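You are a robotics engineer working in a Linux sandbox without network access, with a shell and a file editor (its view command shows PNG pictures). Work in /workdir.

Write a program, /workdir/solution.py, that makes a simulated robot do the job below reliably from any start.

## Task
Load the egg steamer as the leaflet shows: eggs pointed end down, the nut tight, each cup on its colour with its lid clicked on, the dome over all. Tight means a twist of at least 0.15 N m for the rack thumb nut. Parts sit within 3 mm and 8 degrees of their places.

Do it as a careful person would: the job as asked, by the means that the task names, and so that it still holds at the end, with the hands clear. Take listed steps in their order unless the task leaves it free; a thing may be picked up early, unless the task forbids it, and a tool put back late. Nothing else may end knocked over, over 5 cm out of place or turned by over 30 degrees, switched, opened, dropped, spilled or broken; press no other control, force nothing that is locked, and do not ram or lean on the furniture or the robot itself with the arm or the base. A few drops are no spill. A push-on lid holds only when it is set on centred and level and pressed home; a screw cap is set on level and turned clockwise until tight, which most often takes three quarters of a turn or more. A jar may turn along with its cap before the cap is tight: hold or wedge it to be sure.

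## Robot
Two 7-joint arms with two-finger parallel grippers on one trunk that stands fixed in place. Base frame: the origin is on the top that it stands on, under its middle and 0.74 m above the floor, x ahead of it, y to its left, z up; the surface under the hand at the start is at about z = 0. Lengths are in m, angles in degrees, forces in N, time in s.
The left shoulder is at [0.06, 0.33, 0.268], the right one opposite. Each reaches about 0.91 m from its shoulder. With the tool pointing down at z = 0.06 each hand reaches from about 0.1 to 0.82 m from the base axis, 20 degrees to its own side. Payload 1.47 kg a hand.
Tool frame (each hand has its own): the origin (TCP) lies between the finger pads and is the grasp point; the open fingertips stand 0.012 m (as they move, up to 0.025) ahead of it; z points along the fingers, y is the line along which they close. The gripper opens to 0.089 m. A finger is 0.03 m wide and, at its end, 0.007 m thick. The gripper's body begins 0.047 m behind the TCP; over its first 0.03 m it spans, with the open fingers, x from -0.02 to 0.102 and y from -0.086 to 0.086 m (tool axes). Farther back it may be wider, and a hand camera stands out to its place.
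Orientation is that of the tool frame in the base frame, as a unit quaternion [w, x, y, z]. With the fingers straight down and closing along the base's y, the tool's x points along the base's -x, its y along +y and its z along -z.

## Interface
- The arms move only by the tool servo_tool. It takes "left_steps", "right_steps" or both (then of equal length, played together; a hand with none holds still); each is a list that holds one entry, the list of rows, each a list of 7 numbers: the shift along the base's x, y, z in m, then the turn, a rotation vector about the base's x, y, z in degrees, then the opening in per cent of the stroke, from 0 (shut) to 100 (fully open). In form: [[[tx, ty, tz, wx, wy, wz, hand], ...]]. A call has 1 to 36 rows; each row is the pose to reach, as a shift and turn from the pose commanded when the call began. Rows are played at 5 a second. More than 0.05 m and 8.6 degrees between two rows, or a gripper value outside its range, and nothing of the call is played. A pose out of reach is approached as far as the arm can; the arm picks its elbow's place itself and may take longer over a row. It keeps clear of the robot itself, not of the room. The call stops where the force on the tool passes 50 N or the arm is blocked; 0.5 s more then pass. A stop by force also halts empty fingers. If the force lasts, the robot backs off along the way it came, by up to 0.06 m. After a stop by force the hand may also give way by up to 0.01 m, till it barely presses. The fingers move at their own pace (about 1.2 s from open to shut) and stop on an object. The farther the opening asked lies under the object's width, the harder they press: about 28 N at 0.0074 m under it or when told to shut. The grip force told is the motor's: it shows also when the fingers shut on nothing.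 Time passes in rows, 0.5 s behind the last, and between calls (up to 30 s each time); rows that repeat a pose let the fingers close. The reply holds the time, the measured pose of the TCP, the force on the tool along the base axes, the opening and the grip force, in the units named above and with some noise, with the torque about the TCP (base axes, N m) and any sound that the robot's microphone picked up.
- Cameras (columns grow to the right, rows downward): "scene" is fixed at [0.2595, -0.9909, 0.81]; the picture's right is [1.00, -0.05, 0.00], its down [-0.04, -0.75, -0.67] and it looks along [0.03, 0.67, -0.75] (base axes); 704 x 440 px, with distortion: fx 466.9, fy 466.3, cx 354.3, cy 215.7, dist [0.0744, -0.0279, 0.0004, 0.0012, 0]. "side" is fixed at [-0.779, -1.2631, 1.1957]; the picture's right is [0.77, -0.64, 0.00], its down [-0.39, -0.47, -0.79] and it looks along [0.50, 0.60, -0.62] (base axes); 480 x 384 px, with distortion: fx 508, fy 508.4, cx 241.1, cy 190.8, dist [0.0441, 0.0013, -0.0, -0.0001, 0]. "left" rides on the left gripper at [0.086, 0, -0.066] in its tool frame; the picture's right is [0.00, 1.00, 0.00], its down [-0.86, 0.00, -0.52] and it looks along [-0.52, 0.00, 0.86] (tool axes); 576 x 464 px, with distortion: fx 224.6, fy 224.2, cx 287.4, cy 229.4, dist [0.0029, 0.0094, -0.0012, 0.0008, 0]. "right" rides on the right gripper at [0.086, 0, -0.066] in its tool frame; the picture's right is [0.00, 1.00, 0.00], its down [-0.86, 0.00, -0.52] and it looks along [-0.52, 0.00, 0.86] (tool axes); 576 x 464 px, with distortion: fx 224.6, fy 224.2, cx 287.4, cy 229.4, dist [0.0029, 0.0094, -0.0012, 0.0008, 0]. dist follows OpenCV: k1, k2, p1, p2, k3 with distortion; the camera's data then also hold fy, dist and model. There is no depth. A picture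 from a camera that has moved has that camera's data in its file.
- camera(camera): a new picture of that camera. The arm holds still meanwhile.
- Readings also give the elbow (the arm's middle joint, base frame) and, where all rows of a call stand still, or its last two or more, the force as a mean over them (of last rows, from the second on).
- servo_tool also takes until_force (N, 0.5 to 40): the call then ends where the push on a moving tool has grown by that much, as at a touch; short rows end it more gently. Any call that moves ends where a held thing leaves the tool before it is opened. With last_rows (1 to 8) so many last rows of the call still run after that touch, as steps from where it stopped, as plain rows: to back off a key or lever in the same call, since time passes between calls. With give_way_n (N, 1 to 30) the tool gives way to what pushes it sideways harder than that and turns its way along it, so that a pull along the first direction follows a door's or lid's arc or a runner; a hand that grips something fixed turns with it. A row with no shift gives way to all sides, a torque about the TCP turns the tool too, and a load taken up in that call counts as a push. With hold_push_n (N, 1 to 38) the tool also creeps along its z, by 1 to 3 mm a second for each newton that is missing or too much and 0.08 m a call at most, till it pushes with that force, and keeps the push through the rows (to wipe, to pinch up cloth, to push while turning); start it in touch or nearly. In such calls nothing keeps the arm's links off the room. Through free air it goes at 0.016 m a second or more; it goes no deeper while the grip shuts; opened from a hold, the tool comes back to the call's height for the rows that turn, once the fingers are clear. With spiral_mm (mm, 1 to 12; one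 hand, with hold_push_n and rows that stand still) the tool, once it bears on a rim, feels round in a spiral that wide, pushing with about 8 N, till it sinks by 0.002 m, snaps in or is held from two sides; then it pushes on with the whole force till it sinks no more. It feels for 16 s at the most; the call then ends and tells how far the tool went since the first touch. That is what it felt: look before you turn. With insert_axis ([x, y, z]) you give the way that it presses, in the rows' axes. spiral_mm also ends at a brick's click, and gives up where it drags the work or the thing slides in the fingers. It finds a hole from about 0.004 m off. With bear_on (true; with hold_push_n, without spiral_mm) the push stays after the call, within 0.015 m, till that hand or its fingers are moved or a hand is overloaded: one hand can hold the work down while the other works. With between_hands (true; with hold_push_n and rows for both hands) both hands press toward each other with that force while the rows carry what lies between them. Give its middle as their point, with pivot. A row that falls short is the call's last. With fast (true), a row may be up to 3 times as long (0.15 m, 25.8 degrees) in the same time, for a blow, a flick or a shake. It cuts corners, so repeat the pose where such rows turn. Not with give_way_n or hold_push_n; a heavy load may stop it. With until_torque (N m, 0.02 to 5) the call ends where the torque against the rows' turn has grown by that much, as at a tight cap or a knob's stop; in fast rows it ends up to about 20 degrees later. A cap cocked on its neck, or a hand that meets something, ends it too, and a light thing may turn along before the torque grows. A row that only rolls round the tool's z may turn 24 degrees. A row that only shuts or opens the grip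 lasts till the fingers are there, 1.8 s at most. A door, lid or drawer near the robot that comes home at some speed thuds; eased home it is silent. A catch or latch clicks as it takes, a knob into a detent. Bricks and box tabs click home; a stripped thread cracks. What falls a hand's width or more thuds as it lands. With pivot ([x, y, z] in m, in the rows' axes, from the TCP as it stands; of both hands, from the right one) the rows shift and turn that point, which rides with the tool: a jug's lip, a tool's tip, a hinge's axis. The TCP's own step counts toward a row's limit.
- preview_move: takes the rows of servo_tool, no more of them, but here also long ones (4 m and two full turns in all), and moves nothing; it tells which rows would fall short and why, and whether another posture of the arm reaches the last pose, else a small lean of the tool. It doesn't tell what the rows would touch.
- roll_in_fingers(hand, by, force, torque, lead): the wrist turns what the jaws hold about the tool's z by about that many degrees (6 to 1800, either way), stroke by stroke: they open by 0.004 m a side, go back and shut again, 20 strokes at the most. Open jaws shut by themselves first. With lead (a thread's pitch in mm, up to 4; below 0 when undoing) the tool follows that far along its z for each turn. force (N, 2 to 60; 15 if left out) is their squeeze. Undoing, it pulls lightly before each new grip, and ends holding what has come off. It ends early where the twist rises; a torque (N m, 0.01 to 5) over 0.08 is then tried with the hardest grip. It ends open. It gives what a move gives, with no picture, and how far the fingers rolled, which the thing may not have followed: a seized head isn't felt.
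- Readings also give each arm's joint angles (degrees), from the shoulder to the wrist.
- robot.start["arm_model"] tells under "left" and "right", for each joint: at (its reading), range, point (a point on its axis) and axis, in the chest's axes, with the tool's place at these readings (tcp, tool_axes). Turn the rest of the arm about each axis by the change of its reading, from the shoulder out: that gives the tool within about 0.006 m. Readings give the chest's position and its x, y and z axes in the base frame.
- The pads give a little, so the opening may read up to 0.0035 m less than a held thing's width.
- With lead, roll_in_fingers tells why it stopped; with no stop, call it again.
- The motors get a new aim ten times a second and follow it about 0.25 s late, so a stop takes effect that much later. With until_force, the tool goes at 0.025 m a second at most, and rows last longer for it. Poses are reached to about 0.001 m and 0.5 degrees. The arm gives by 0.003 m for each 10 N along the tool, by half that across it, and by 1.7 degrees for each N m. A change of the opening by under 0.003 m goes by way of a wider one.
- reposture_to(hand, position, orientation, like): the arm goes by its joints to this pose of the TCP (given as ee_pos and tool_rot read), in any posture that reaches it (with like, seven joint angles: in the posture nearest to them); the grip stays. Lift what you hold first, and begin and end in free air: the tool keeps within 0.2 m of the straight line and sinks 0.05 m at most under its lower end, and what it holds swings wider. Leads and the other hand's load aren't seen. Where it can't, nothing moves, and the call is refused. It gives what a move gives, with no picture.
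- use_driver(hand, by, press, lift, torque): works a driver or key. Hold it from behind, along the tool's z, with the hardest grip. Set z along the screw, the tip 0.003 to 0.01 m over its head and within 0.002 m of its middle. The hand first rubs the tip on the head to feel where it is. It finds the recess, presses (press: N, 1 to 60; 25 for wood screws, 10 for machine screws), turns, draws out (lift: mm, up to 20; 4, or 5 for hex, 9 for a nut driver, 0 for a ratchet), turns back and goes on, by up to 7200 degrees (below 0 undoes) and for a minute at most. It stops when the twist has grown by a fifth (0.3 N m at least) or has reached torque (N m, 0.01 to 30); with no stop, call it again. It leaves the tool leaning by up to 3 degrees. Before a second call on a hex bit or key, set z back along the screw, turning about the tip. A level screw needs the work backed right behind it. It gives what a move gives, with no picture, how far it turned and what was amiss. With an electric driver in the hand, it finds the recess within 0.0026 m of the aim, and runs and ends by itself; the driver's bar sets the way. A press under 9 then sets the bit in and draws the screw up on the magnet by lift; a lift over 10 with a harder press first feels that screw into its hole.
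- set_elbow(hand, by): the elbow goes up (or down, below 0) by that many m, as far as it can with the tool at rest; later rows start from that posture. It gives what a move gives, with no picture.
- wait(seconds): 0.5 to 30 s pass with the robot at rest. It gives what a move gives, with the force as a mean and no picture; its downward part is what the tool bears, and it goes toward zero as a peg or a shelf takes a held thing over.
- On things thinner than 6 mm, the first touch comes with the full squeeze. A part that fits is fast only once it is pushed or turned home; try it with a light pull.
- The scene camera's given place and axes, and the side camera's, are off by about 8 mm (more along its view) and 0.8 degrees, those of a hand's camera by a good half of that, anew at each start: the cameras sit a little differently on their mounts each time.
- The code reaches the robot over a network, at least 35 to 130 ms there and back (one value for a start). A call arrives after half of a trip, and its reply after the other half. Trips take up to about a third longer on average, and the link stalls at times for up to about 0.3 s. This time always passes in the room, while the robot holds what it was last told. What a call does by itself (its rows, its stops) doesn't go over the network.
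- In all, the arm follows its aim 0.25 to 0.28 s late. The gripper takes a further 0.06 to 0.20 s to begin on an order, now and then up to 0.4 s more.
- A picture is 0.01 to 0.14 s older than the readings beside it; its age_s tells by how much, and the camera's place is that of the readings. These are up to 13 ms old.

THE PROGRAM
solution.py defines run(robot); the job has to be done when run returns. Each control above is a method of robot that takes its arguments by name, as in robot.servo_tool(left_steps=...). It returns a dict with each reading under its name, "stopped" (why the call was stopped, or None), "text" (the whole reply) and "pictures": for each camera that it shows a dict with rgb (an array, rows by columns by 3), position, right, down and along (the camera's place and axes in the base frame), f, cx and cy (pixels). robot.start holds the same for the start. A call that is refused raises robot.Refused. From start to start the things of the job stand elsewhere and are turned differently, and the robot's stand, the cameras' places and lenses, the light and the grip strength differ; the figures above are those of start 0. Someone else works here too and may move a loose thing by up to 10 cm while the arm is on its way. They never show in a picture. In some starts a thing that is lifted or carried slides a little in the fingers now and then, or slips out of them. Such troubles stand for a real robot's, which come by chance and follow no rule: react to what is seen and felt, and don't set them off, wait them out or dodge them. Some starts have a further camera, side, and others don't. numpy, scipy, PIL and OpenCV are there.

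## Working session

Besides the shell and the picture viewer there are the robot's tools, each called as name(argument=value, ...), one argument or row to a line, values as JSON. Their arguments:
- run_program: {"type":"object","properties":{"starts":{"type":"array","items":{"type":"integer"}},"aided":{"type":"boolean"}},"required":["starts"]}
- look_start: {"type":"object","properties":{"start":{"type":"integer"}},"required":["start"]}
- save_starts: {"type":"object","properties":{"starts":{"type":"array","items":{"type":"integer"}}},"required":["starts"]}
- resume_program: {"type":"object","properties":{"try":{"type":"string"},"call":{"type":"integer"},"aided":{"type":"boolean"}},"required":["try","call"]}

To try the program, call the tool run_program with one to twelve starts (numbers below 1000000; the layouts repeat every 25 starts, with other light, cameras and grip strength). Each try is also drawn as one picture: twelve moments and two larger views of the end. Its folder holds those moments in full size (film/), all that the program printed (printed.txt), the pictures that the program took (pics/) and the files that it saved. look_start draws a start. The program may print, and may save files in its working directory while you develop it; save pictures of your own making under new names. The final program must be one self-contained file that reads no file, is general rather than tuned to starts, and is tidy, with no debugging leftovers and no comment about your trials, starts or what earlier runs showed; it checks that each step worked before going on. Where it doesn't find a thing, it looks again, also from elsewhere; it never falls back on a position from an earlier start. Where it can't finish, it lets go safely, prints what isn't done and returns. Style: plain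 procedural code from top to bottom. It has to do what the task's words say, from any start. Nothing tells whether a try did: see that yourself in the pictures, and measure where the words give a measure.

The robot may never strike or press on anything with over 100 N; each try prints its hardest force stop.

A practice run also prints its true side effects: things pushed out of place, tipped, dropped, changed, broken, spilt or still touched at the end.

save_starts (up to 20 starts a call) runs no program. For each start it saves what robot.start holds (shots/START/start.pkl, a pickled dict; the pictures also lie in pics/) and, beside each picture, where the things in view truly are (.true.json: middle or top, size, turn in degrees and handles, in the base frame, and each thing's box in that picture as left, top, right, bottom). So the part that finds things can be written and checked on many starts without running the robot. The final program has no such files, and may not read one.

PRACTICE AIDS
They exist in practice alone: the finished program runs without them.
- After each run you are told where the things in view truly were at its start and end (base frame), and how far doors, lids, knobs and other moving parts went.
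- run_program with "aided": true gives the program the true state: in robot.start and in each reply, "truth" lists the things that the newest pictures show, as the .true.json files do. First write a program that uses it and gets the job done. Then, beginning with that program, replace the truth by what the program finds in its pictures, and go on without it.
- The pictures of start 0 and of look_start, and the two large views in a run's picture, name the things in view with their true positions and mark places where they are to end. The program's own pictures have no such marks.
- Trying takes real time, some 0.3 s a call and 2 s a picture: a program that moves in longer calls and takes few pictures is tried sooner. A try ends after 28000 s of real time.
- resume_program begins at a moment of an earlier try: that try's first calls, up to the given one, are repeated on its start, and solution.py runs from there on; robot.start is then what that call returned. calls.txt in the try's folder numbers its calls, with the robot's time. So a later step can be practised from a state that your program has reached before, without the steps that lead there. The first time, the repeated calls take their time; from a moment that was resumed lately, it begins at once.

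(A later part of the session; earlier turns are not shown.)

```bash
cd /workdir; cat src/j_work.py src/z_dev.py; cat dv.py ed.py ctx.sh
```

```text
# ---------------------------------------------------------------- handling

def pick_up(plan):
    """Look at the thing from near by, lower the fingers round it, grip it and lift it a little."""
    hand, thing = plan.hand, plan.thing
    take_turn(hand, opening_for(plan.width, plan.offset))
    travel(hand, drawn_back(grip_poses(thing, plan.width, plan.take, plan.lean, plan.offset)))
    view = look(hand)
    adopt(thing, confirm(thing, view, 0.35))
    check_neighbours(thing, view)
    if thing.kind == "cup" and cup_colour(thing, [view]) not in (None, thing.colour):
        thing.colour = cup_colour(thing, [view])
        raise Trouble("it is of the other colour")
    pose = grip_poses(thing, plan.width, plan.take, plan.lean, plan.offset)
    if feel_to(hand, pose + 0.025 * UP) or feel_to(hand, pose):
        thing.lost = True
        raise Trouble("the fingers met something on their way down")
    home_in(hand, pose)
    if flat_length(confirm(thing, look(hand), 0.25).at - thing.at) > 0.003:
        thing.lost = True
        raise Trouble("it has shifted")
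    asked = plan.width - GRIPS[thing.kind].squeeze
    set_fingers(hand, asked)
    width = job.reading[hand + "_opening"]
    if not max(plan.width - 0.004, asked + 0.0008) < width < plan.width + 0.003:
        set_fingers(hand, opening_for(plan.width, plan.offset))
        thing.lost = True
        raise Trouble("the fingers did not close on it")
    job.load = SimpleNamespace(hand=hand, thing=thing, width=plan.width, least_width=(width + asked) / 2,
                               taken=pose_of(hand))
    note_grasp(squared_up(thing, plan))
    feel_to(hand, job.load.taken + 0.025 * UP, force=20)


def squared_up(thing, plan):
    """The thing as the closing fingers leave it: midway between them and square to them."""
    at, axes = tool_frame(plan.hand)
    across = axes[:, 1]
    turn = np.degrees(np.cross(thing.axes @ toward(plan.take - 90), across))
    (thing,) = moved([thing], 0, turn, at)
    return moved([thing], across * (across @ (at - thing.at)))[0]


def note_grasp(guess):
    """Keep where the held thing is, in the frame of the tool."""
    at, axes = tool_frame(job.load.hand)
    underside = np.concatenate([dots(SHAPES[guess.kind].radius * k / 3, 0, 8 * k) for k in (1, 2, 3)])
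    job.load.at, job.load.axes = (guess.at - at) @ axes, axes.T @ guess.axes
    job.load.points = job.load.at + underside @ job.load.axes.T


def follow_load():
    at, axes = tool_frame(job.load.hand)
    job.load.thing.at, job.load.thing.axes = at + axes @ job.load.at, axes @ job.load.axes


def seating_pose(part, pose):
    """The pose near this one that puts the held thing where the part should stand, level and turned like it."""
    pose, up = pose.copy(), job.load.axes[:, 2]
    pose[4] = np.degrees(np.arctan2(-up[0], -up[2]))
    if SHAPES[part.kind].period:
        pose[3] += wrap(yaw_of(part) - bearing(tool_axes(pose) @ job.load.axes[:, 0]), 180)
    pose[:3] = part.at - tool_axes(pose) @ job.load.at
    return pose


def insert(hand, kind, goal):
    """Lower the held part until it is felt to rest. Returns whether it has come down to its seat."""
    mouth, home = goal + UP * (GRIPS[kind].depth + 0.005), goal[2] + min(0.006, 0.4 * GRIPS[kind].depth)
    if not feel_to(hand, mouth):
        home_in(hand, mouth)
    if kind == "lid":
        feel_to(hand, goal - 0.008 * UP, 14, step=0.0015)
        return "snap" in job.heard or pose_of(hand)[2] < home
    for force in (3, 5) if kind == "egg" else (4, 9):
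        touched = feel_to(hand, goal - 0.01 * UP, force, step=0.0015)
        if touched and pose_of(hand)[2] < home:
            return True
    if touched and kind not in ("egg", "cup"):
        play(hand, np.tile(pose_of(hand), (3, 1)), hold_push_n=8, spiral_mm=4, insert_axis=[0, 0, -1])
    return touched and pose_of(hand)[2] < home


def release():
    """Open the fingers. Returns the thing that they held."""
    follow_load()
    load, job.load = job.load, None
    set_fingers(load.hand, load.width + SPARE)
    return load.thing


def set_down(plan):
    """Carry the held thing over its seat, see how both lie, set it in and let go."""
    hand, thing, carrier = plan.hand, plan.thing, plan.seat.carrier
    for _ in range(3):
        part = seated(thing.kind, plan.seat)
        over = held_over(seating_pose(part, grip_poses(part, plan.width, plan.leave, plan.lean)), part)
        travel(hand, over)
        view = look(hand)
        follow_load()
        guess, match = fit_held(thing, view)
        if match > 0.35:
            note_grasp(guess)
            follow_load()
        track_steamer(view)
        if carrier.kind == "cup":
            (guess,), match, _ = fit([carrier], [view], level_slack("cup", 0.001), known(carrier))
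            adopt(carrier, guess if match > 0.45 else carrier)
        job.heard = ""
        goal = seating_pose(seated(thing.kind, plan.seat), over)
        if insert(hand, thing.kind, goal):
            release()
        feel_to(hand, np.r_[goal[:2], over[2], goal[3:]], force=20)
        if not job.load:
            return
    job.panel_read = False
    raise Trouble("it does not go into its seat")


def check_seated(thing, seat):
    """See that the thing stands on its seat. Where one picture leaves a doubt, study it from several sides."""
    view = look(job.hand)
    take_seat(thing, seat, (0, 0))
    try:
        track_steamer(view)
    finally:
        thing.seat = None
    tilt = 20 if thing.kind == "egg" else 3
    freedom = slack(0.0015, 0.0015, 0.001, tilt, tilt, 3 if SHAPES[thing.kind].period else 0)
    (guess,), match, _ = fit([thing], [view], freedom, known(thing), middle_of(thing), wide=True)
    adopt(thing, guess)
    if match < 0.5 or not on_seat(thing, seat):
        study(thing)
    if thing.lost or not on_seat(thing, seat):
        raise Trouble("it is not seen on its seat")
    turn = wrap(yaw_of(thing) - yaw_of(seat.carrier), 180) if SHAPES[thing.kind].period else 0
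    take_seat(thing, seat, ((thing.at - seat.carrier.at) @ seat.carrier.axes - seat.offset)[:2], turn)


def take_seat(thing, seat, off, turn=0.0):
    """Count the thing as part of the steamer, so far off the middle of its seat and turned so on it."""
    thing.at = seat.carrier.at + seat.carrier.axes @ (seat.offset + [*off, 0])
    thing.axes, thing.seat = seat.carrier.axes @ turned(np.eye(3), turn).T, seat


def upright_over(thing, height, opening, twists):
    """Bring a hand, pointing straight down, over a thing in the steamer. Returns its pose with the TCP so high on it."""
    options = []
    for hand in HANDS:
        poses = np.array([[*thing.at + height * UP[:3], bearing(thing.at - SHOULDER[hand]) + twist, 0] for twist in twists])
        costs = np.maximum(strain_cost(hand, poses), strain_cost(hand, poses + 0.05 * UP)) + 0.3 * (hand != job.hand)
        options.append((costs.min(), hand, poses[costs.argmin()]))
    _, hand, pose = min(options)
    take_turn(hand, opening)
    travel(hand, pose + 0.05 * UP)
    track_steamer(look(hand))
    return np.r_[thing.at + height * UP[:3], pose[3:]]


def click_lid(lid):
    """Press on the middle of a lid with the shut fingertips. If it does not click, it has to be set on anew."""
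    pose = upright_over(lid, 0.0103 + fingertip(0), 0, (0, 45, -45))
    feel_to(job.hand, pose + 0.014 * UP)
    feel_to(job.hand, pose - 0.01 * UP, force=20, step=0.001)
    feel_to(job.hand, pose + 0.05 * UP, force=20)
    if "snap" not in job.heard:
        lid.seat, lid.lost = None, True
        raise Trouble("it does not click on")


def tighten_nut(nut):
    """Screw the nut down until the wrist feels more than the twist that counts as tight."""
    (rack,), (width,) = in_steamer("cup rack"), GRIPS["nut"].widths
    pose = upright_over(nut, 0.004 + fingertip(width), width + SPARE, (0,))
    hand = job.hand
    if feel_to(hand, pose):
        raise Trouble("the fingers met something on their way down")
    home_in(hand, pose)
    for _ in range(6):
        stopped = command("roll_in_fingers", hand=hand, by=1080, force=15, torque=0.25, lead=1)
        if stopped:
            break
    set_fingers(hand, width + SPARE)
    feel_to(hand, np.r_[pose_of(hand)[:2], pose[2] + 0.05, pose_of(hand)[3:]], force=20)
    view = look(hand)
    track_steamer(view)
    start = search([nut], [view], 0.008, ways=nut.axes[None, :, 2])
    (guess,), match, _ = fit(start, [view], slack(0.0005, 0.0005, 0.003), known(nut))
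    adopt(nut, guess)
    if match < 0.35:
        study(nut)
    if nut.lost or not on_seat(nut, nut.seat):
        nut.seat = None
        raise Trouble("the nut has come off its post")
    if "torque asked" not in stopped and not any(float(twist) > 0.18 for twist in re.findall(r"([\d.]+) N m", stopped)):
        raise Trouble(stopped or "the nut turns without coming tight")
    if nut.at[2] > rack.at[2] + 0.023:
        raise Trouble("the nut is stuck before it is down on the rack")


def put_back():
    """Bring a held thing back over the place that it was taken from."""
    if job.load:
        travel(job.hand, job.load.taken + 0.025 * UP)


def let_go():
    """Lower a held thing straight down until it rests and release it. Lift the hand clear."""
    hand = job.hand
    if job.load:
        feel_to(hand, pose_of(hand) - UP * (pose_of(hand)[2] - job.load.taken[2] + 0.01), force=4, step=0.002)
        release().lost = True
    if pose_of(hand)[2] < 0.25:
        feel_to(hand, pose_of(hand) + 0.025 * UP, force=20)


def install(kind):
    """Bring one more part of this kind to its seat. Returns that part."""
    plan = best_plan(kind)
    job.failed.append(plan)
    pick_up(plan)
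    set_down(plan)
    if plan.seat.carrier.kind == "table":
        raise Trouble("it has to be gripped anew")
    if kind == "lid":
        take_seat(plan.thing, plan.seat, (0, 0))
    else:
        check_seated(plan.thing, plan.seat)
    return plan.thing


# ----------------------------------------------------------------- the job

def begin(robot):
    job.robot, job.reading, job.heard = robot, robot.start, ""
    job.hand, job.load, job.failed, job.vain_searches = "right", None, [], 0
    job.opening = {hand: STROKE for hand in HANDS}
    job.mount, job.balance = {hand: np.zeros(6) for hand in HANDS}, {}
    job.calibrated = job.panel_read = False
    job.tray, job.far_edge = np.empty((0, 5)), 0.4
    job.things = [new_thing(kind, np.zeros(3)) for kind, count in COUNTS.items() for _ in range(count)]
    for thing in job.things:
        thing.lost = True
    job.base = next(thing for thing in job.things if thing.kind == "base")
    job.base.seat = "table"


def steps_left():
    return [kind for kind in GRIPS for thing in job.things if thing.kind == kind and not thing.done]


def do_step(kind):
    """Set in and fasten one part, once the places of all things are known."""
    find_lost(() if job.calibrated else measure_cameras())
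    if not len(job.tray):
        job.tray = np.array([[*egg.at[:2], 0.036, 0, 0.021] for egg in job.things if egg.kind == "egg"])
    if not job.panel_read:
        read_panel()
    thing = next((thing for thing in in_steamer(kind) if not thing.done), None) or install(kind)
    if kind == "nut":
        tighten_nut(thing)
    if kind == "lid" and "snap" not in job.heard:
        click_lid(thing)
    thing.done, job.failed = True, []


def attempt(label, action, *arguments):
    """Do something and tell whether it went well."""
    try:
        action(*arguments)
    except (Trouble, job.robot.Refused) as trouble:
        print(f"{label}: {trouble}")
        return False
    return True


def run(robot):
    begin(robot)
    troubles = 0
    while steps_left() and troubles < 7 and job.vain_searches < 2:
        kind = steps_left()[0]
        if attempt(kind, do_step, kind):
            troubles = 0
        else:
            troubles += 1
            attempt("putting back", put_back)
            attempt("letting go", let_go)
    for hand in HANDS:
        attempt("parking", park, hand)
    print("Not done: " + ", ".join(steps_left()) if steps_left() else "The steamer is loaded.")


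# ---- dev logging
import pickle, time, traceback, copy
def log(*a):
    with open('log.txt', 'a') as f: print(f"{job.reading['clock']:.0f}", *a, file=f)
def mm(v): return np.round(np.asarray(v) * 1000, 1).tolist()
NAMES={'egg steamer base':'base','egg rack':'egg rack','tier post':'post','cup rack':'cup rack','rack thumb nut':'nut','steamer dome':'dome','brown egg':'egg'}
def kind_of(n): return NAMES.get(n) or ('lid' if 'lid' in n else 'cup' if 'cup' in n else None)
def terr(t):
    C = [(np.r_[x['centre'][:2], x['foot_top_z'][0] - (0.0033 if t.kind == 'egg' else 0)], x) for x in job.truth or [] if kind_of(x['name']) == t.kind]
    if not C: return ''
    at, x = min(C, key=lambda c: np.linalg.norm(c[0] - t.at))
    return f"terr{mm(t.at - at)} tilt{x['tilt']}" + (f" yaw{wrap(yaw_of(t) - x['yaw'], SHAPES[t.kind].period or 180):.1f}" if SHAPES[t.kind].period or t.kind == 'base' else '')
job.n = 0; job.truth = None; job.calls = 0
def look(hand):
    import inspect
    r = job.robot.camera(camera=hand); picture = r["pictures"][hand]; job.truth = r.get('truth'); job.calls += 1
    if hand not in job.balance:
        job.balance[hand] = 120 / np.median(picture["rgb"][:260].reshape(-1, 3), axis=0)
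    who = inspect.stack()[1].function
    state = copy.deepcopy({k: v for k, v in vars(job).items() if k not in ('robot', 'reading')})
    state['reading'] = {k: v for k, v in job.reading.items() if k not in ('pictures', 'truth')}
    pic = dict(picture); pic['rgb'] = cv2.imencode('.png', picture['rgb'], [cv2.IMWRITE_PNG_COMPRESSION, 1])[1]
    pickle.dump((hand, pic, state), open(f'v{job.n:03d}_{who}.pkl', 'wb')); log('look', job.n, who, hand, 'call', job.calls); job.n += 1
    return make_view(hand, picture, job.reading[hand + "_opening"])
def spy(name, fn):
    orig = globals()[name]
    def wrapped(*a, **k):
        try: r = orig(*a, **k)
        except Exception as e:
            if not getattr(e, 'told', 0): log('!!', name, type(e).__name__, e); e.told = 1
            raise
        fn(r, *a, **k); return r
    globals()[name] = wrapped
def _cmd(r, name, **k):
    job.calls += 1
    R = job.reading; h = k.get('hand') or ('left' if 'left_steps' in k else 'right')
    extra = [l[:130] for l in R['text'].split('\n') if ('reach' in l or not l.startswith(('left', 'right', 'chest', 'clock', 'head'))) and 'as much as was asked' not in l and not l.startswith('stops so far')]
    if name == 'set_elbow': log('   elbow', h, job.was, R[h + '_elbow'], R[h + '_joint angles']); return
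    job.was = R[h + '_elbow'], R[h + '_joint angles']
    if extra or r or name != 'servo_tool': log('  ', name, h, R[h + '_ee_pos'], R[h + '_ft_force'], 'TOUCH' if 'as much as' in r else '', extra)
spy('command', _cmd)
spy('best_plan', lambda p, kind, *a: log('PLAN', kind, p.hand, 'lean', p.lean, 'w', p.width, 'off', mm(p.offset[:2]), 'take', p.take, 'leave', p.leave, f'cost {p.cost:.1f}', mm(p.thing.at), 'call', job.calls))
spy('sighting', lambda r, t, v: log('   sight', t.kind, f'm{r[1]:.2f} s{r[2]:.2f}', 'd', mm(r[0].at - t.at), terr(r[0])) if (r[2] > .7 and r[1] < .35) or flat_length(t.at - v.tcp) < .045 else None)
spy('fit_held', lambda r, t, v: log('   held', t.kind, f'm{r[1]:.2f}', 'd', mm(r[0].at - t.at), f'tilt{np.degrees(np.arccos(min(1,r[0].axes[2,2]))):.1f}', terr(r[0])))
spy('calibrate', lambda r, h, l, v: log('calib', h, r, mm(job.mount[h])))
spy('restock', lambda r, *a: log('restock', [t.kind for t in job.things if t.lost]))
spy('find_askew', lambda r, t, v, s: log('askew', t.kind, len(v), len(s), f'm{r[1]:.2f} tilt{tilt_of(r[0]):.0f}', mm(r[0].at), terr(r[0])))
spy('on_seat', lambda r, t, s: log('   on_seat', t.kind, r, mm((t.at - s.carrier.at) @ s.carrier.axes - s.offset), f'tilt{tilt_of(t, s.carrier.axes[:, 2]):.1f}', terr(t)))
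spy('read_panel', lambda r: log('panel', yaw_of(job.base), terr(job.base)))
spy('insert', lambda r, h, k, g: log('   insert', k, r, mm(pose_of(h)[:3] - g[:3]), job.heard))
spy('set_fingers', lambda r, h, o: log('   fingers', o, job.reading[h + '_opening'], job.reading[h + '_gripper_force']))
for _n in ('travel', 'play', 'pick_up', 'set_down', 'tighten_nut', 'click_lid', 'find_lost', 'measure_cameras', 'put_back', 'let_go', 'check_seated', 'do_step'): spy(_n, lambda *a, **k: None)
_fit = fit
def fit(things, views, *a, **k):
    import sys
    r = _fit(things, views, *a, **k)
    if sys._getframe(1).f_code.co_name == 'track_steamer': log('   track', len(things), f'm{r[1]:.2f} s{r[2]:.2f}', mm(r[0][0].at - things[0].at), f'y{wrap(yaw_of(r[0][0]) - yaw_of(things[0])):.1f}', terr(r[0][0]))
    if sys._getframe(1).f_code.co_name in ('tighten_nut','check_seated','set_down'): log('   fit', things[0].kind, f'm{r[1]:.2f} s{r[2]:.2f}', mm(r[0][0].at), terr(r[0][0]))
    return r
_best_fit = best_fit
def best_fit(options, *a, **k):
    import sys
    r = _best_fit(options, *a, **k)
    if sys._getframe(1).f_code.co_name == 'track_steamer':
        rack = next(t for t in r[0] if t.kind == 'cup rack'); log('   tier', len(r[0]), f'm{r[1]:.2f} s{r[2]:.2f} tilt{tilt_of(rack):.1f}', terr(rack))
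    return r
_run = run
def run(robot):
    try: _run(robot)
    except Exception: log(traceback.format_exc()); print(traceback.format_exc()[-600:])
    log('end')
import pickle, glob, os, time
for f in 'a_head b_parts c_vision d_find e_room f_move h_plan i_look j_work'.split(): exec(open(f'/workdir/src/{f}.py').read())
from tools_mont import mont
np.set_printoptions(precision=4,suppress=True,linewidth=170)
NAMES={'egg steamer base':'base','egg rack':'egg rack','tier post':'post','cup rack':'cup rack','rack thumb nut':'nut','steamer dome':'dome','brown egg':'egg'}
def kind_of(n): return NAMES.get(n) or ('lid' if 'lid' in n else 'cup' if 'cup' in n else None)
def mm(v): return np.round(np.asarray(v) * 1000, 1).tolist()
def truth_of(t):
    C = [(np.r_[x['centre'][:2], x['foot_top_z'][0] - (0.0033 if t.kind == 'egg' else 0)], x) for x in job.truth or [] if kind_of(x['name']) == t.kind]
    return min(C, key=lambda c: np.linalg.norm(c[0] - t.at)) if C else (None,None)
def L(d,n,state=True):
    f=n if isinstance(n,str) else glob.glob(f'/workdir/runs/{d}/v{n:03d}_*.pkl')[0]
    hand,pic,st=pickle.load(open(f,'rb')); pic['rgb']=cv2.imdecode(pic['rgb'],1)
    if state:
        vars(job).update(st)
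        if int(f.split('runs/')[1][:3])<=20: job.mount={h:np.r_[m[:3],np.degrees(m[3:])] for h,m in job.mount.items()}
    v=make_view(hand,pic,st['reading'][hand+'_opening']); v.name=os.path.basename(f)[:-4]; return v
def bgr(v): return np.ascontiguousarray(v.lens['rgb'][...,::-1])
def draw(v,things,zoom=3,others=(),reach=1.5,gamma=.8,box=None,pad=8):
    Ls=[outline(v,t,[o for o in list(things)+list(others) if o is not t]) for t in things]
    uv=np.concatenate([pixels(v,t.at+b@t.axes.T) for t in things for b,*_ in SHAPES[t.kind].edges])
    lo=np.clip(uv.min(0)-pad,0,[560,450]).astype(int); hi=np.clip(uv.max(0)+pad,lo+8,[576,464]).astype(int)
    if box: zoom=min(box/(hi-lo))
    im=(255*(v.lens['rgb'][lo[1]:hi[1],lo[0]:hi[0],::-1]/255.)**gamma).astype(np.uint8)
    im=cv2.resize(im,None,fx=zoom,fy=zoom,interpolation=cv2.INTER_CUBIC)
    for l in Ls:
        g,f=edge_gaps(v,l,reach)
        for q,ok in zip(pixels(v,l.points),f&(np.abs(g)<.8)): cv2.circle(im,tuple(np.round(((q-lo+.5)*zoom-.5)*16).astype(int)),16,(255,255,0) if ok else (255,0,255),-1,cv2.LINE_AA,4)
    return im
def sub(f,a,b):
    f='/workdir/src/'+f+'.py'; s=open(f).read(); assert s.count(a)==1,(f,s.count(a),a); open(f,'w').write(s.replace(a,b))
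def redef(f,name,new):
    import re
    f='/workdir/src/'+f+'.py'; s=open(f).read(); i=s.index(f'def {name}(')
    m=re.search(r'\n\n\n|\Z',s[i:]); open(f,'w').write(s[:i]+new.strip('\n')+s[i+m.start():])
#!/bin/bash
# ctx.sh run pattern before after max
grep -v '  elbow' runs/$1/log.txt | grep -m ${5:-1} -B${3:-6} -A${4:-2} -- "$2" | cut -c1-${W:-210}
```

```bash
cd /workdir; cat > build.sh <<'E'
#!/bin/bash
cd /workdir/src
python3 - <<'P'
parts = [open(f + '.py').read().strip('\n') for f in 'a_head b_parts c_vision d_find e_room f_move h_plan i_look j_work'.split()]
open('../solution.py', 'w').write('\n\n\n'.join(parts) + '\n')
P
[ "$1" = dev ] && cat z_dev.py >> ../solution.py
cd ..; python3 -c "import ast;ast.parse(open('solution.py').read())"; wc -l solution.py
E
./build.sh; awk 'length>120{print FILENAME": "FNR": "length}' src/[a-j]_*.py; cp -r src tmp/src_bak_027; ls runs | tail -5
```

```text
1529 solution.py
src/b_parts.py: 51: 122
src/b_parts.py: 125: 126
src/c_vision.py: 91: 123
src/c_vision.py: 190: 121
src/i_look.py: 171: 124
src/j_work.py: 147: 121
src/j_work.py: 150: 124
027_start53
027_start58
027_start60
027_start62
027_start67
```

run_program(
  starts=[101,103,108,110,112,114,116,117,118,119,120,121],
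)

```text
start 101: the program ran to its end; ended at 1312 s after 466 calls; force stops 0; side effects: none; picture: runs/028_start101/film.png
truly, at the start (base frame, m): egg steamer base middle [0.266, -0.212, 0.039], turned -65.0 degrees; egg rack middle [0.387, 0.045, 0.01], turned -79.0 degrees; brown egg middle [0.169, 0.109, 0.032], turned -97.0 degrees; brown egg middle [0.162, 0.051, 0.032], turned -97.0 degrees; brown egg middle [0.155, -0.006, 0.032], turned -97.0 degrees; brown egg middle [0.226, 0.102, 0.032], turned -97.0 degrees; brown egg middle [0.219, 0.044, 0.032], turned -97.0 degrees; brown egg middle [0.212, -0.013, 0.032], turned -97.0 degrees; tier post middle [0.238, 0.202, 0.041], turned -100.0 degrees; cup rack middle [0.399, 0.259, 0.01], turned -134.0 degrees; green egg bite cup middle [0.209, -0.377, 0.015], turned -101.0 degrees; orange egg bite cup middle [0.192, -0.468, 0.015], turned -70.0 degrees; green egg bite cup middle [0.339, -0.38, 0.015], turned -93.0 degrees; orange egg bite cup middle [0.318, -0.462, 0.015], turned -81.0 degrees; steamer dome middle [0.494, -0.361, 0.075], turned -97.0 degrees; rack thumb nut middle [0.14, 0.214, 0.009], turned -121.0 degrees
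truly, at the end (base frame, m): egg steamer base middle [0.266, -0.212, 0.039], turned -65.0 degrees; egg rack middle [0.266, -0.212, 0.05], turned -65.0 degrees; brown egg middle [0.289, -0.26, 0.072], turned -150.0 degrees; brown egg middle [0.244, -0.163, 0.072], turned -143.0 degrees; brown egg middle [0.298, -0.169, 0.072], turned 156.0 degrees; brown egg middle [0.236, -0.256, 0.072], turned -109.0 degrees; brown egg middle [0.213, -0.207, 0.072], turned -54.0 degrees; brown egg middle [0.32, -0.217, 0.072], turned -114.0 degrees; tier post middle [0.266, -0.212, 0.101], turned -66.0 degrees; cup rack middle [0.266, -0.212, 0.118], turned -67.0 degrees; green egg bite cup middle [0.22, -0.195, 0.127], turned -107.0 degrees; orange egg bite cup middle [0.284, -0.167, 0.127], turned 54.0 degrees; green egg bite cup middle [0.312, -0.231, 0.127], turned -17.0 degrees; orange egg bite cup middle [0.247, -0.258, 0.127], turned -22.0 degrees; steamer dome middle [0.267, -0.212, 0.121], turned -156.0 degrees; rack thumb nut middle [0.266, -0.212, 0.137], turned -70.0 degrees
cup: it is not where it was seen last
The steamer is loaded.

start 103: the program ran to its end; ended at 1323 s after 477 calls; force stops 0; side effects: none; picture: runs/028_start103/film.png
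truly, at the start (base frame, m): egg steamer base middle [0.228, -0.247, 0.039], turned -90.0 degrees; egg rack middle [0.345, -0.026, 0.01], turned -84.0 degrees; brown egg middle [0.133, 0.063, 0.032], turned -94.0 degrees; brown egg middle [0.129, 0.005, 0.032], turned -94.0 degrees; brown egg middle [0.125, -0.052, 0.032], turned -94.0 degrees; brown egg middle [0.191, 0.059, 0.032], turned -94.0 degrees; brown egg middle [0.187, 0.001, 0.032], turned -94.0 degrees; brown egg middle [0.183, -0.057, 0.032], turned -94.0 degrees; tier post middle [0.066, 0.096, 0.041], turned -76.0 degrees; cup rack middle [0.342, 0.214, 0.01], turned -81.0 degrees; green egg bite cup middle [0.17, -0.424, 0.015], turned -102.0 degrees; orange egg bite cup middle [0.063, -0.427, 0.015], turned -120.0 degrees; green egg bite cup middle [0.25, -0.405, 0.015], turned -100.0 degrees; orange egg bite cup middle [0.162, -0.517, 0.015], turned -113.0 degrees; steamer dome middle [0.391, -0.478, 0.075], turned -79.0 degrees; rack thumb nut middle [0.044, 0.207, 0.009], turned -90.0 degrees
truly, at the end (base frame, m): egg steamer base middle [0.228, -0.247, 0.039], turned -90.0 degrees; egg rack middle [0.228, -0.247, 0.05], turned -90.0 degrees; brown egg middle [0.182, -0.219, 0.072], turned -160.0 degrees; brown egg middle [0.228, -0.194, 0.072], turned -118.0 degrees; brown egg middle [0.274, -0.22, 0.072], turned 141.0 degrees; brown egg middle [0.182, -0.274, 0.072], turned -111.0 degrees; brown egg middle [0.228, -0.3, 0.072], turned -135.0 degrees; brown egg middle [0.274, -0.274, 0.072], turned -142.0 degrees; tier post middle [0.227, -0.247, 0.101], turned -91.0 degrees; cup rack middle [0.227, -0.247, 0.118], turned -93.0 degrees; green egg bite cup middle [0.195, -0.211,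 0.127], turned 37.0 degrees; orange egg bite cup middle [0.264, -0.213, 0.127], turned 37.0 degrees; green egg bite cup middle [0.261, -0.284, 0.127], turned -36.0 degrees; orange egg bite cup middle [0.191, -0.28, 0.127], turned -49.0 degrees; steamer dome middle [0.228, -0.248, 0.121], turned -73.0 degrees; rack thumb nut middle [0.227, -0.247, 0.137], turned 8.0 degrees
cup: it slipped out of the fingers
The steamer is loaded.

start 108: the program ran to its end; ended at 1371 s after 515 calls; force stops 0; side effects: none; picture: runs/028_start108/film.png
truly, at the start (base frame, m): egg steamer base middle [0.236, -0.256, 0.039], turned -104.0 degrees; egg rack middle [0.288, -0.023, 0.01], turned -79.0 degrees; brown egg middle [0.095, 0.076, 0.032], turned -92.0 degrees; brown egg middle [0.093, 0.018, 0.032], turned -92.0 degrees; brown egg middle [0.091, -0.04, 0.032], turned -92.0 degrees; brown egg middle [0.153, 0.074, 0.032], turned -92.0 degrees; brown egg middle [0.151, 0.016, 0.032], turned -92.0 degrees; brown egg middle [0.149, -0.042, 0.032], turned -92.0 degrees; tier post middle [0.115, 0.159, 0.041], turned -53.0 degrees; cup rack middle [0.354, 0.224, 0.01], turned -125.0 degrees; green egg bite cup middle [0.083, -0.421, 0.015], turned -63.0 degrees; orange egg bite cup middle [0.121, -0.498, 0.015], turned -114.0 degrees; green egg bite cup middle [0.196, -0.416, 0.015], turned -79.0 degrees; orange egg bite cup middle [0.23, -0.483, 0.015], turned -88.0 degrees; steamer dome middle [0.373, -0.526, 0.075], turned -88.0 degrees; rack thumb nut middle [0.093, 0.206, 0.009], turned -105.0 degrees
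truly, at the end (base frame, m): egg steamer base middle [0.236, -0.256, 0.039], turned -104.0 degrees; egg rack middle [0.237, -0.256, 0.05], turned -104.0 degrees; brown egg middle [0.275, -0.292, 0.072], turned -153.0 degrees; brown egg middle [0.287, -0.242, 0.072], turned -4.0 degrees; brown egg middle [0.186, -0.271, 0.072], turned -106.0 degrees; brown egg middle [0.223, -0.306, 0.072], turned -142.0 degrees; brown egg middle [0.249, -0.205, 0.072], turned -142.0 degrees; tier post middle [0.236, -0.256, 0.101], turned 73.0 degrees; cup rack middle [0.236, -0.256, 0.118], turned -107.0 degrees; green egg bite cup middle [0.259, -0.301, 0.127], turned -62.0 degrees; orange egg bite cup middle [0.192, -0.279, 0.127], turned -5.0 degrees; green egg bite cup middle [0.212, -0.213, 0.127], turned 108.0 degrees; orange egg bite cup middle [0.28, -0.234, 0.127], turned 40.0 degrees; steamer dome middle [0.236, -0.256, 0.121], turned -89.0 degrees; rack thumb nut middle [0.236, -0.256, 0.137], turned -30.0 degrees; cup lid middle [0.28, -0.234, 0.141], turned -34.0 degrees
cup: the fingers met something on their way down
The steamer is loaded.

start 110: the program ran to its end; ended at 1236 s after 456 calls; force stops 0; side effects: none; picture: runs/028_start110/film.png
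truly, at the start (base frame, m): egg steamer base middle [0.361, -0.162, 0.039], turned -81.0 degrees; egg rack middle [0.384, 0.084, 0.01], turned -76.0 degrees; brown egg middle [0.137, 0.054, 0.032], turned -89.0 degrees; brown egg middle [0.137, -0.004, 0.032], turned -89.0 degrees; brown egg middle [0.138, -0.062, 0.032], turned -89.0 degrees; brown egg middle [0.195, 0.055, 0.032], turned -89.0 degrees; brown egg middle [0.195, -0.003, 0.032], turned -89.0 degrees; brown egg middle [0.196, -0.061, 0.032], turned -89.0 degrees; tier post middle [0.271, 0.26, 0.041], turned -107.0 degrees; cup rack middle [0.406, 0.325, 0.01], turned -103.0 degrees; green egg bite cup middle [0.17, -0.24, 0.015], turned -75.0 degrees; orange egg bite cup middle [0.197, -0.352, 0.015], turned -125.0 degrees; green egg bite cup middle [0.344, -0.318, 0.015], turned -54.0 degrees; orange egg bite cup middle [0.34, -0.416, 0.015], turned -88.0 degrees; steamer dome middle [0.488, -0.386, 0.075], turned -96.0 degrees; rack thumb nut middle [0.22, 0.275, 0.009], turned -101.0 degrees
truly, at the end (base frame, m): egg steamer base middle [0.361, -0.162, 0.039], turned -81.0 degrees; egg rack middle [0.361, -0.162, 0.05], turned -81.0 degrees; brown egg middle [0.312, -0.143, 0.072], turned -146.0 degrees; brown egg middle [0.411, -0.18, 0.072], turned -164.0 degrees; brown egg middle [0.402, -0.128, 0.072], turned 148.0 degrees; brown egg middle [0.32, -0.196, 0.072], turned 76.0 degrees; brown egg middle [0.353, -0.11, 0.072], turned -122.0 degrees; brown egg middle [0.369, -0.214, 0.072], turned 173.0 degrees; tier post middle [0.36, -0.162, 0.101], turned -82.0 degrees; cup rack middle [0.361, -0.162, 0.118], turned -81.0 degrees; green egg bite cup middle [0.401, -0.192, 0.127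], turned 167.0 degrees; orange egg bite cup middle [0.39, -0.123, 0.127], turned -92.0 degrees; green egg bite cup middle [0.322, -0.133, 0.127], turned -4.0 degrees; orange egg bite cup middle [0.332, -0.202, 0.127], turned 70.0 degrees; steamer dome middle [0.361, -0.162, 0.121], turned -153.0 degrees; rack thumb nut middle [0.36, -0.162, 0.137], turned -73.0 degrees
The steamer is loaded.

start 112: the program ran to its end; ended at 1435 s after 562 calls; force stops 0; side effects: none; picture: runs/028_start112/film.png
truly, at the start (base frame, m): egg steamer base middle [0.301, -0.259, 0.039], turned -101.0 degrees; egg rack middle [0.379, -0.029, 0.01], turned -87.0 degrees; brown egg middle [0.168, 0.047, 0.032], turned -112.0 degrees; brown egg middle [0.146, -0.007, 0.032], turned -112.0 degrees; brown egg middle [0.124, -0.06, 0.032], turned -112.0 degrees; brown egg middle [0.221, 0.026, 0.032], turned -112.0 degrees; brown egg middle [0.2, -0.028, 0.032], turned -112.0 degrees; brown egg middle [0.178, -0.082, 0.032], turned -112.0 degrees; tier post middle [0.187, 0.156, 0.041], turned -90.0 degrees; cup rack middle [0.397, 0.192, 0.01], turned -120.0 degrees; green egg bite cup middle [0.203, -0.423, 0.015], turned -93.0 degrees; orange egg bite cup middle [0.111, -0.421, 0.015], turned -61.0 degrees; green egg bite cup middle [0.312, -0.439, 0.015], turned -73.0 degrees; orange egg bite cup middle [0.182, -0.503, 0.015], turned -111.0 degrees; steamer dome middle [0.445, -0.502, 0.075], turned -88.0 degrees; rack thumb nut middle [0.242, 0.229, 0.009], turned -85.0 degrees
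truly, at the end (base frame, m): egg steamer base middle [0.301, -0.258, 0.039], turned -101.0 degrees; egg rack middle [0.301, -0.258, 0.05], turned -101.0 degrees; brown egg middle [0.251, -0.275, 0.072], turned 147.0 degrees; brown egg middle [0.291, -0.31, 0.072], turned 88.0 degrees; brown egg middle [0.341, -0.293, 0.072], turned 117.0 degrees; brown egg middle [0.261, -0.224, 0.072], turned -92.0 degrees; brown egg middle [0.312, -0.207, 0.072], turned -164.0 degrees; brown egg middle [0.351, -0.241, 0.072], turned 141.0 degrees; tier post middle [0.301, -0.258, 0.101], turned -100.0 degrees; cup rack middle [0.301, -0.258, 0.118], turned -99.0 degrees; green egg bite cup middle [0.273, -0.219, 0.127], turned -115.0 degrees; orange egg bite cup middle [0.339, -0.229, 0.127], turned 2.0 degrees; green egg bite cup middle [0.33, -0.298, 0.127], turned -15.0 degrees; orange egg bite cup middle [0.261, -0.288, 0.127], turned -61.0 degrees; steamer dome middle [0.3, -0.257, 0.121], turned 119.0 degrees; rack thumb nut middle [0.301, -0.258, 0.137], turned -169.0 degrees
nut: the nut is stuck before it is down on the rack
dome: it is not seen on its seat
dome: it slipped out of the fingers
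The steamer is loaded.

start 114: the program ran to its end; ended at 1249 s after 458 calls; force stops 0; side effects: none; picture: runs/028_start114/film.png
truly, at the start (base frame, m): egg steamer base middle [0.367, -0.27, 0.039], turned -94.0 degrees; egg rack middle [0.409, -0.07, 0.01], turned -93.0 degrees; brown egg middle [0.17, 0.083, 0.032], turned -109.0 degrees; brown egg middle [0.152, 0.028, 0.032], turned -109.0 degrees; brown egg middle [0.133, -0.027, 0.032], turned -109.0 degrees; brown egg middle [0.225, 0.064, 0.032], turned -109.0 degrees; brown egg middle [0.207, 0.01, 0.032], turned -109.0 degrees; brown egg middle [0.188, -0.045, 0.032], turned -109.0 degrees; tier post middle [0.208, 0.15, 0.041], turned -66.0 degrees; cup rack middle [0.417, 0.143, 0.01], turned -98.0 degrees; green egg bite cup middle [0.17, -0.398, 0.015], turned -93.0 degrees; orange egg bite cup middle [0.131, -0.484, 0.015], turned -75.0 degrees; green egg bite cup middle [0.266, -0.458, 0.015], turned -58.0 degrees; orange egg bite cup middle [0.371, -0.479, 0.015], turned -77.0 degrees; steamer dome middle [0.522, -0.501, 0.075], turned -75.0 degrees; rack thumb nut middle [0.18, 0.223, 0.009], turned -100.0 degrees
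truly, at the end (base frame, m): egg steamer base middle [0.367, -0.27, 0.039], turned -94.0 degrees; egg rack middle [0.367, -0.269, 0.05], turned -94.0 degrees; brown egg middle [0.32, -0.293, 0.072], turned 149.0 degrees; brown egg middle [0.371, -0.215, 0.072], turned 156.0 degrees; brown egg middle [0.415, -0.247, 0.072], turned 121.0 degrees; brown egg middle [0.324, -0.239, 0.072], turned -82.0 degrees; brown egg middle [0.363, -0.322, 0.072], turned 163.0 degrees; brown egg middle [0.411, -0.298, 0.072], turned -137.0 degrees; tier post middle [0.367, -0.27, 0.101], turned -93.0 degrees; cup rack middle [0.367, -0.27, 0.118], turned -93.0 degrees; green egg bite cup middle [0.401, -0.307, 0.127], turned -144.0 degrees; orange egg bite cup middle [0.331, -0.302, 0.127], turned -5.0 degrees; green egg bite cup middle [0.335, -0.235, 0.127], turned -79.0 degrees; orange egg bite cup middle [0.402, -0.237, 0.127], turned -61.0 degrees; steamer dome middle [0.367, -0.27, 0.121], turned -151.0 degrees; rack thumb nut middle [0.367, -0.27, 0.137], turned -164.0 degrees
The steamer is loaded.

start 116: the program ran to its end; ended at 1264 s after 489 calls; force stops 0; side effects: none; picture: runs/028_start116/film.png
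truly, at the start (base frame, m): egg steamer base middle [0.364, -0.164, 0.039], turned -95.0 degrees; egg rack middle [0.424, 0.053, 0.01], turned -66.0 degrees; brown egg middle [0.121, 0.123, 0.032], turned -78.0 degrees; brown egg middle [0.133, 0.066, 0.032], turned -78.0 degrees; brown egg middle [0.145, 0.009, 0.032], turned -78.0 degrees; brown egg middle [0.177, 0.135, 0.032], turned -78.0 degrees; brown egg middle [0.19, 0.078, 0.032], turned -78.0 degrees; brown egg middle [0.202, 0.022, 0.032], turned -78.0 degrees; tier post middle [0.272, 0.148, 0.041], turned -53.0 degrees; cup rack middle [0.449, 0.301, 0.01], turned -126.0 degrees; green egg bite cup middle [0.174, -0.268, 0.015], turned -68.0 degrees; orange egg bite cup middle [0.197, -0.419, 0.015], turned -77.0 degrees; green egg bite cup middle [0.355, -0.32, 0.015], turned -86.0 degrees; orange egg bite cup middle [0.275, -0.332, 0.015], turned -92.0 degrees; steamer dome middle [0.523, -0.373, 0.075], turned -96.0 degrees; rack thumb nut middle [0.186, 0.314, 0.009], turned -127.0 degrees
truly, at the end (base frame, m): egg steamer base middle [0.364, -0.164, 0.039], turned -95.0 degrees; egg rack middle [0.364, -0.164, 0.05], turned -95.0 degrees; brown egg middle [0.412, -0.14, 0.072], turned -117.0 degrees; brown egg middle [0.408, -0.193, 0.072], turned -166.0 degrees; brown egg middle [0.36, -0.217, 0.072], turned 170.0 degrees; brown egg middle [0.367, -0.111, 0.072], turned -71.0 degrees; brown egg middle [0.32, -0.133, 0.072], turned -82.0 degrees; brown egg middle [0.316, -0.186, 0.072], turned -166.0 degrees; tier post middle [0.364, -0.164, 0.101], turned -97.0 degrees; cup rack middle [0.363, -0.165, 0.118], turned -97.0 degrees; green egg bite cup middle [0.392, -0.203, 0.127],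 turned -139.0 degrees; orange egg bite cup middle [0.403, -0.135, 0.127], turned -44.0 degrees; green egg bite cup middle [0.334, -0.126, 0.127], turned -76.0 degrees; orange egg bite cup middle [0.324, -0.195, 0.127], turned -94.0 degrees; steamer dome middle [0.364, -0.163, 0.121], turned -154.0 degrees; rack thumb nut middle [0.364, -0.164, 0.137], turned 64.0 degrees
The steamer is loaded.

start 117: the program ran to its end; ended at 1269 s after 476 calls; force stops 0; side effects: none; picture: runs/028_start117/film.png
truly, at the start (base frame, m): egg steamer base middle [0.313, -0.264, 0.039], turned -100.0 degrees; egg rack middle [0.433, 0.009, 0.01], turned -73.0 degrees; brown egg middle [0.134, 0.022, 0.032], turned -67.0 degrees; brown egg middle [0.157, -0.032, 0.032], turned -67.0 degrees; brown egg middle [0.18, -0.085, 0.032], turned -67.0 degrees; brown egg middle [0.187, 0.045, 0.032], turned -67.0 degrees; brown egg middle [0.21, -0.008, 0.032], turned -67.0 degrees; brown egg middle [0.233, -0.062, 0.032], turned -67.0 degrees; tier post middle [0.163, 0.163, 0.041], turned -83.0 degrees; cup rack middle [0.416, 0.224, 0.01], turned -95.0 degrees; green egg bite cup middle [0.195, -0.424, 0.015], turned -122.0 degrees; orange egg bite cup middle [0.255, -0.507, 0.015], turned -124.0 degrees; green egg bite cup middle [0.296, -0.415, 0.015], turned -80.0 degrees; orange egg bite cup middle [0.346, -0.507, 0.015], turned -100.0 degrees; steamer dome middle [0.514, -0.507, 0.075], turned -127.0 degrees; rack thumb nut middle [0.304, 0.086, 0.009], turned -87.0 degrees
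truly, at the end (base frame, m): egg steamer base middle [0.313, -0.264, 0.039], turned -100.0 degrees; egg rack middle [0.313, -0.265, 0.05], turned -100.0 degrees; brown egg middle [0.272, -0.23, 0.072], turned -95.0 degrees; brown egg middle [0.304, -0.316, 0.072], turned 163.0 degrees; brown egg middle [0.363, -0.247, 0.072], turned 157.0 degrees; brown egg middle [0.264, -0.282, 0.072], turned -119.0 degrees; brown egg middle [0.322, -0.212, 0.072], turned -148.0 degrees; brown egg middle [0.353, -0.299, 0.072], turned -71.0 degrees; tier post middle [0.313, -0.265, 0.101], turned -101.0 degrees; cup rack middle [0.313, -0.264, 0.118], turned -102.0 degrees; green egg bite cup middle [0.285, -0.224, 0.127], turned 64.0 degrees; orange egg bite cup middle [0.353, -0.238, 0.127], turned -88.0 degrees; green egg bite cup middle [0.339, -0.305, 0.127], turned -103.0 degrees; orange egg bite cup middle [0.272, -0.292, 0.127], turned -64.0 degrees; steamer dome middle [0.313, -0.263, 0.121], turned 162.0 degrees; rack thumb nut middle [0.313, -0.265, 0.137], turned 137.0 degrees
cup: it is not where it was seen last
The steamer is loaded.

start 118: the program ran to its end; ended at 1245 s after 459 calls; force stops 0; side effects: none; picture: runs/028_start118/film.png
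truly, at the start (base frame, m): egg steamer base middle [0.275, -0.28, 0.039], turned -89.0 degrees; egg rack middle [0.378, -0.046, 0.01], turned -55.0 degrees; brown egg middle [0.148, 0.017, 0.032], turned -106.0 degrees; brown egg middle [0.132, -0.039, 0.032], turned -106.0 degrees; brown egg middle [0.116, -0.094, 0.032], turned -106.0 degrees; brown egg middle [0.204, 0.001, 0.032], turned -106.0 degrees; brown egg middle [0.188, -0.055, 0.032], turned -106.0 degrees; brown egg middle [0.171, -0.111, 0.032], turned -106.0 degrees; tier post middle [0.143, 0.157, 0.041], turned -112.0 degrees; cup rack middle [0.392, 0.2, 0.01], turned -119.0 degrees; green egg bite cup middle [0.205, -0.435, 0.015], turned -109.0 degrees; orange egg bite cup middle [0.107, -0.425, 0.015], turned -64.0 degrees; green egg bite cup middle [0.32, -0.43, 0.015], turned -106.0 degrees; orange egg bite cup middle [0.308, -0.501, 0.015], turned -99.0 degrees; steamer dome middle [0.48, -0.499, 0.075], turned -68.0 degrees; rack thumb nut middle [0.229, 0.256, 0.009], turned -78.0 degrees
truly, at the end (base frame, m): egg steamer base middle [0.275, -0.28, 0.039], turned -89.0 degrees; egg rack middle [0.275, -0.28, 0.05], turned -88.0 degrees; brown egg middle [0.23, -0.308, 0.072], turned 141.0 degrees; brown egg middle [0.275, -0.226, 0.072], turned -177.0 degrees; brown egg middle [0.321, -0.252, 0.072], turned 117.0 degrees; brown egg middle [0.228, -0.256, 0.072], turned -80.0 degrees; brown egg middle [0.277, -0.333, 0.072], turned -153.0 degrees; brown egg middle [0.322, -0.304, 0.072], turned -141.0 degrees; tier post middle [0.275, -0.28, 0.101], turned -89.0 degrees; cup rack middle [0.275, -0.28, 0.118], turned -88.0 degrees; green egg bite cup middle [0.311, -0.313,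 0.127], turned -156.0 degrees; orange egg bite cup middle [0.308, -0.243, 0.127], turned 11.0 degrees; green egg bite cup middle [0.24, -0.246, 0.127], turned -127.0 degrees; orange egg bite cup middle [0.241, -0.315, 0.127], turned -49.0 degrees; steamer dome middle [0.276, -0.281, 0.121], turned -144.0 degrees; rack thumb nut middle [0.275, -0.28, 0.137], turned -153.0 degrees
The steamer is loaded.

start 119: the program ran to its end; ended at 1291 s after 459 calls; force stops 0; side effects: none; picture: runs/028_start119/film.png
truly, at the start (base frame, m): egg steamer base middle [0.264, -0.213, 0.039], turned -107.0 degrees; egg rack middle [0.415, 0.052, 0.01], turned -67.0 degrees; brown egg middle [0.148, 0.06, 0.032], turned -87.0 degrees; brown egg middle [0.151, 0.002, 0.032], turned -87.0 degrees; brown egg middle [0.154, -0.056, 0.032], turned -87.0 degrees; brown egg middle [0.206, 0.063, 0.032], turned -87.0 degrees; brown egg middle [0.209, 0.005, 0.032], turned -87.0 degrees; brown egg middle [0.212, -0.053, 0.032], turned -87.0 degrees; tier post middle [0.134, 0.128, 0.041], turned -54.0 degrees; cup rack middle [0.376, 0.263, 0.01], turned -105.0 degrees; green egg bite cup middle [0.208, -0.384, 0.015], turned -88.0 degrees; orange egg bite cup middle [0.175, -0.45, 0.015], turned -78.0 degrees; green egg bite cup middle [0.365, -0.391, 0.015], turned -58.0 degrees; orange egg bite cup middle [0.291, -0.384, 0.015], turned -96.0 degrees; steamer dome middle [0.554, -0.329, 0.075], turned -89.0 degrees; rack thumb nut middle [0.109, 0.225, 0.009], turned -69.0 degrees
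truly, at the end (base frame, m): egg steamer base middle [0.264, -0.213, 0.039], turned -107.0 degrees; egg rack middle [0.264, -0.213, 0.05], turned -107.0 degrees; brown egg middle [0.248, -0.263, 0.072], turned 130.0 degrees; brown egg middle [0.299, -0.252, 0.072], turned 130.0 degrees; brown egg middle [0.316, -0.201, 0.072], turned -105.0 degrees; brown egg middle [0.213, -0.224, 0.072], turned -98.0 degrees; brown egg middle [0.229, -0.174, 0.072], turned -93.0 degrees; brown egg middle [0.28, -0.164, 0.072], turned -153.0 degrees; tier post middle [0.264, -0.213, 0.101], turned -109.0 degrees; cup rack middle [0.264, -0.213, 0.118], turned -109.0 degrees; green egg bite cup middle [0.243, -0.168, 0.127], turned 14.0 degrees; orange egg bite cup middle [0.309, -0.191, 0.127], turned -43.0 degrees; green egg bite cup middle [0.285, -0.258, 0.127], turned -113.0 degrees; orange egg bite cup middle [0.22, -0.233, 0.127], turned -83.0 degrees; steamer dome middle [0.265, -0.214, 0.121], turned -148.0 degrees; rack thumb nut middle [0.264, -0.213, 0.137], turned -3.0 degrees
The steamer is loaded.

start 120: the program ran to its end; ended at 1272 s after 440 calls; force stops 0; side effects: none; picture: runs/028_start120/film.png
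truly, at the start (base frame, m): egg steamer base middle [0.341, -0.252, 0.039], turned -87.0 degrees; egg rack middle [0.408, -0.041, 0.01], turned -72.0 degrees; brown egg middle [0.123, -0.045, 0.032], turned -80.0 degrees; brown egg middle [0.133, -0.102, 0.032], turned -80.0 degrees; brown egg middle [0.143, -0.16, 0.032], turned -80.0 degrees; brown egg middle [0.18, -0.035, 0.032], turned -80.0 degrees; brown egg middle [0.19, -0.092, 0.032], turned -80.0 degrees; brown egg middle [0.2, -0.149, 0.032], turned -80.0 degrees; tier post middle [0.167, 0.133, 0.041], turned -85.0 degrees; cup rack middle [0.43, 0.231, 0.01], turned -122.0 degrees; green egg bite cup middle [0.196, -0.365, 0.015], turned -59.0 degrees; orange egg bite cup middle [0.163, -0.441, 0.015], turned -104.0 degrees; green egg bite cup middle [0.273, -0.434, 0.015], turned -88.0 degrees; orange egg bite cup middle [0.252, -0.522, 0.015], turned -75.0 degrees; steamer dome middle [0.485, -0.533, 0.075], turned -88.0 degrees; rack thumb nut middle [0.189, 0.237, 0.009], turned -121.0 degrees
truly, at the end (base frame, m): egg steamer base middle [0.341, -0.252, 0.039], turned -87.0 degrees; egg rack middle [0.341, -0.253, 0.05], turned -88.0 degrees; brown egg middle [0.389, -0.277, 0.072], turned -114.0 degrees; brown egg middle [0.339, -0.2, 0.072], turned -150.0 degrees; brown egg middle [0.385, -0.224, 0.072], turned 157.0 degrees; brown egg middle [0.296, -0.282, 0.072], turned -156.0 degrees; brown egg middle [0.294, -0.228, 0.072], turned 169.0 degrees; brown egg middle [0.344, -0.306, 0.072], turned 162.0 degrees; tier post middle [0.341, -0.253, 0.101], turned -88.0 degrees; cup rack middle [0.341, -0.252, 0.118], turned -88.0 degrees; green egg bite cup middle [0.378, -0.286, 0.127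], turned -124.0 degrees; orange egg bite cup middle [0.374, -0.216, 0.127], turned -55.0 degrees; green egg bite cup middle [0.306, -0.218, 0.127], turned -116.0 degrees; orange egg bite cup middle [0.308, -0.288, 0.127], turned -24.0 degrees; steamer dome middle [0.343, -0.252, 0.121], turned -158.0 degrees; rack thumb nut middle [0.341, -0.253, 0.137], turned 175.0 degrees
The steamer is loaded.

start 121: the program ran to its end; ended at 1305 s after 486 calls; force stops 0; side effects: none; picture: runs/028_start121/film.png
truly, at the start (base frame, m): egg steamer base middle [0.369, -0.163, 0.039], turned -74.0 degrees; egg rack middle [0.451, 0.104, 0.01], turned -75.0 degrees; brown egg middle [0.19, 0.159, 0.032], turned -113.0 degrees; brown egg middle [0.167, 0.106, 0.032], turned -113.0 degrees; brown egg middle [0.144, 0.053, 0.032], turned -113.0 degrees; brown egg middle [0.244, 0.136, 0.032], turned -113.0 degrees; brown egg middle [0.221, 0.083, 0.032], turned -113.0 degrees; brown egg middle [0.198, 0.03, 0.032], turned -113.0 degrees; tier post middle [0.2, 0.256, 0.041], turned -58.0 degrees; cup rack middle [0.42, 0.324, 0.01], turned -115.0 degrees; green egg bite cup middle [0.225, -0.325, 0.015], turned -118.0 degrees; orange egg bite cup middle [0.262, -0.409, 0.015], turned -100.0 degrees; green egg bite cup middle [0.304, -0.324, 0.015], turned -84.0 degrees; orange egg bite cup middle [0.343, -0.416, 0.015], turned -95.0 degrees; steamer dome middle [0.492, -0.42, 0.075], turned -110.0 degrees; rack thumb nut middle [0.314, 0.187, 0.009], turned -113.0 degrees
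truly, at the end (base frame, m): egg steamer base middle [0.369, -0.163, 0.039], turned -74.0 degrees; egg rack middle [0.369, -0.163, 0.05], turned -73.0 degrees; brown egg middle [0.404, -0.124, 0.072], turned -127.0 degrees; brown egg middle [0.384, -0.214, 0.072], turned 137.0 degrees; brown egg middle [0.354, -0.112, 0.072], turned 150.0 degrees; brown egg middle [0.333, -0.201, 0.072], turned 126.0 degrees; brown egg middle [0.318, -0.151, 0.072], turned 174.0 degrees; brown egg middle [0.419, -0.175, 0.072], turned -145.0 degrees; tier post middle [0.369, -0.163, 0.101], turned -76.0 degrees; cup rack middle [0.369, -0.163, 0.118], turned -76.0 degrees; green egg bite cup middle [0.411, -0.189, 0.127], turned 177.0 degrees; orange egg bite cup middle [0.343, -0.205, 0.127], turned -57.0 degrees; green egg bite cup middle [0.327, -0.139, 0.127], turned -123.0 degrees; orange egg bite cup middle [0.394, -0.122, 0.127], turned -63.0 degrees; steamer dome middle [0.37, -0.163, 0.121], turned -166.0 degrees; rack thumb nut middle [0.369, -0.163, 0.137], turned -80.0 degrees
The steamer is loaded.
```

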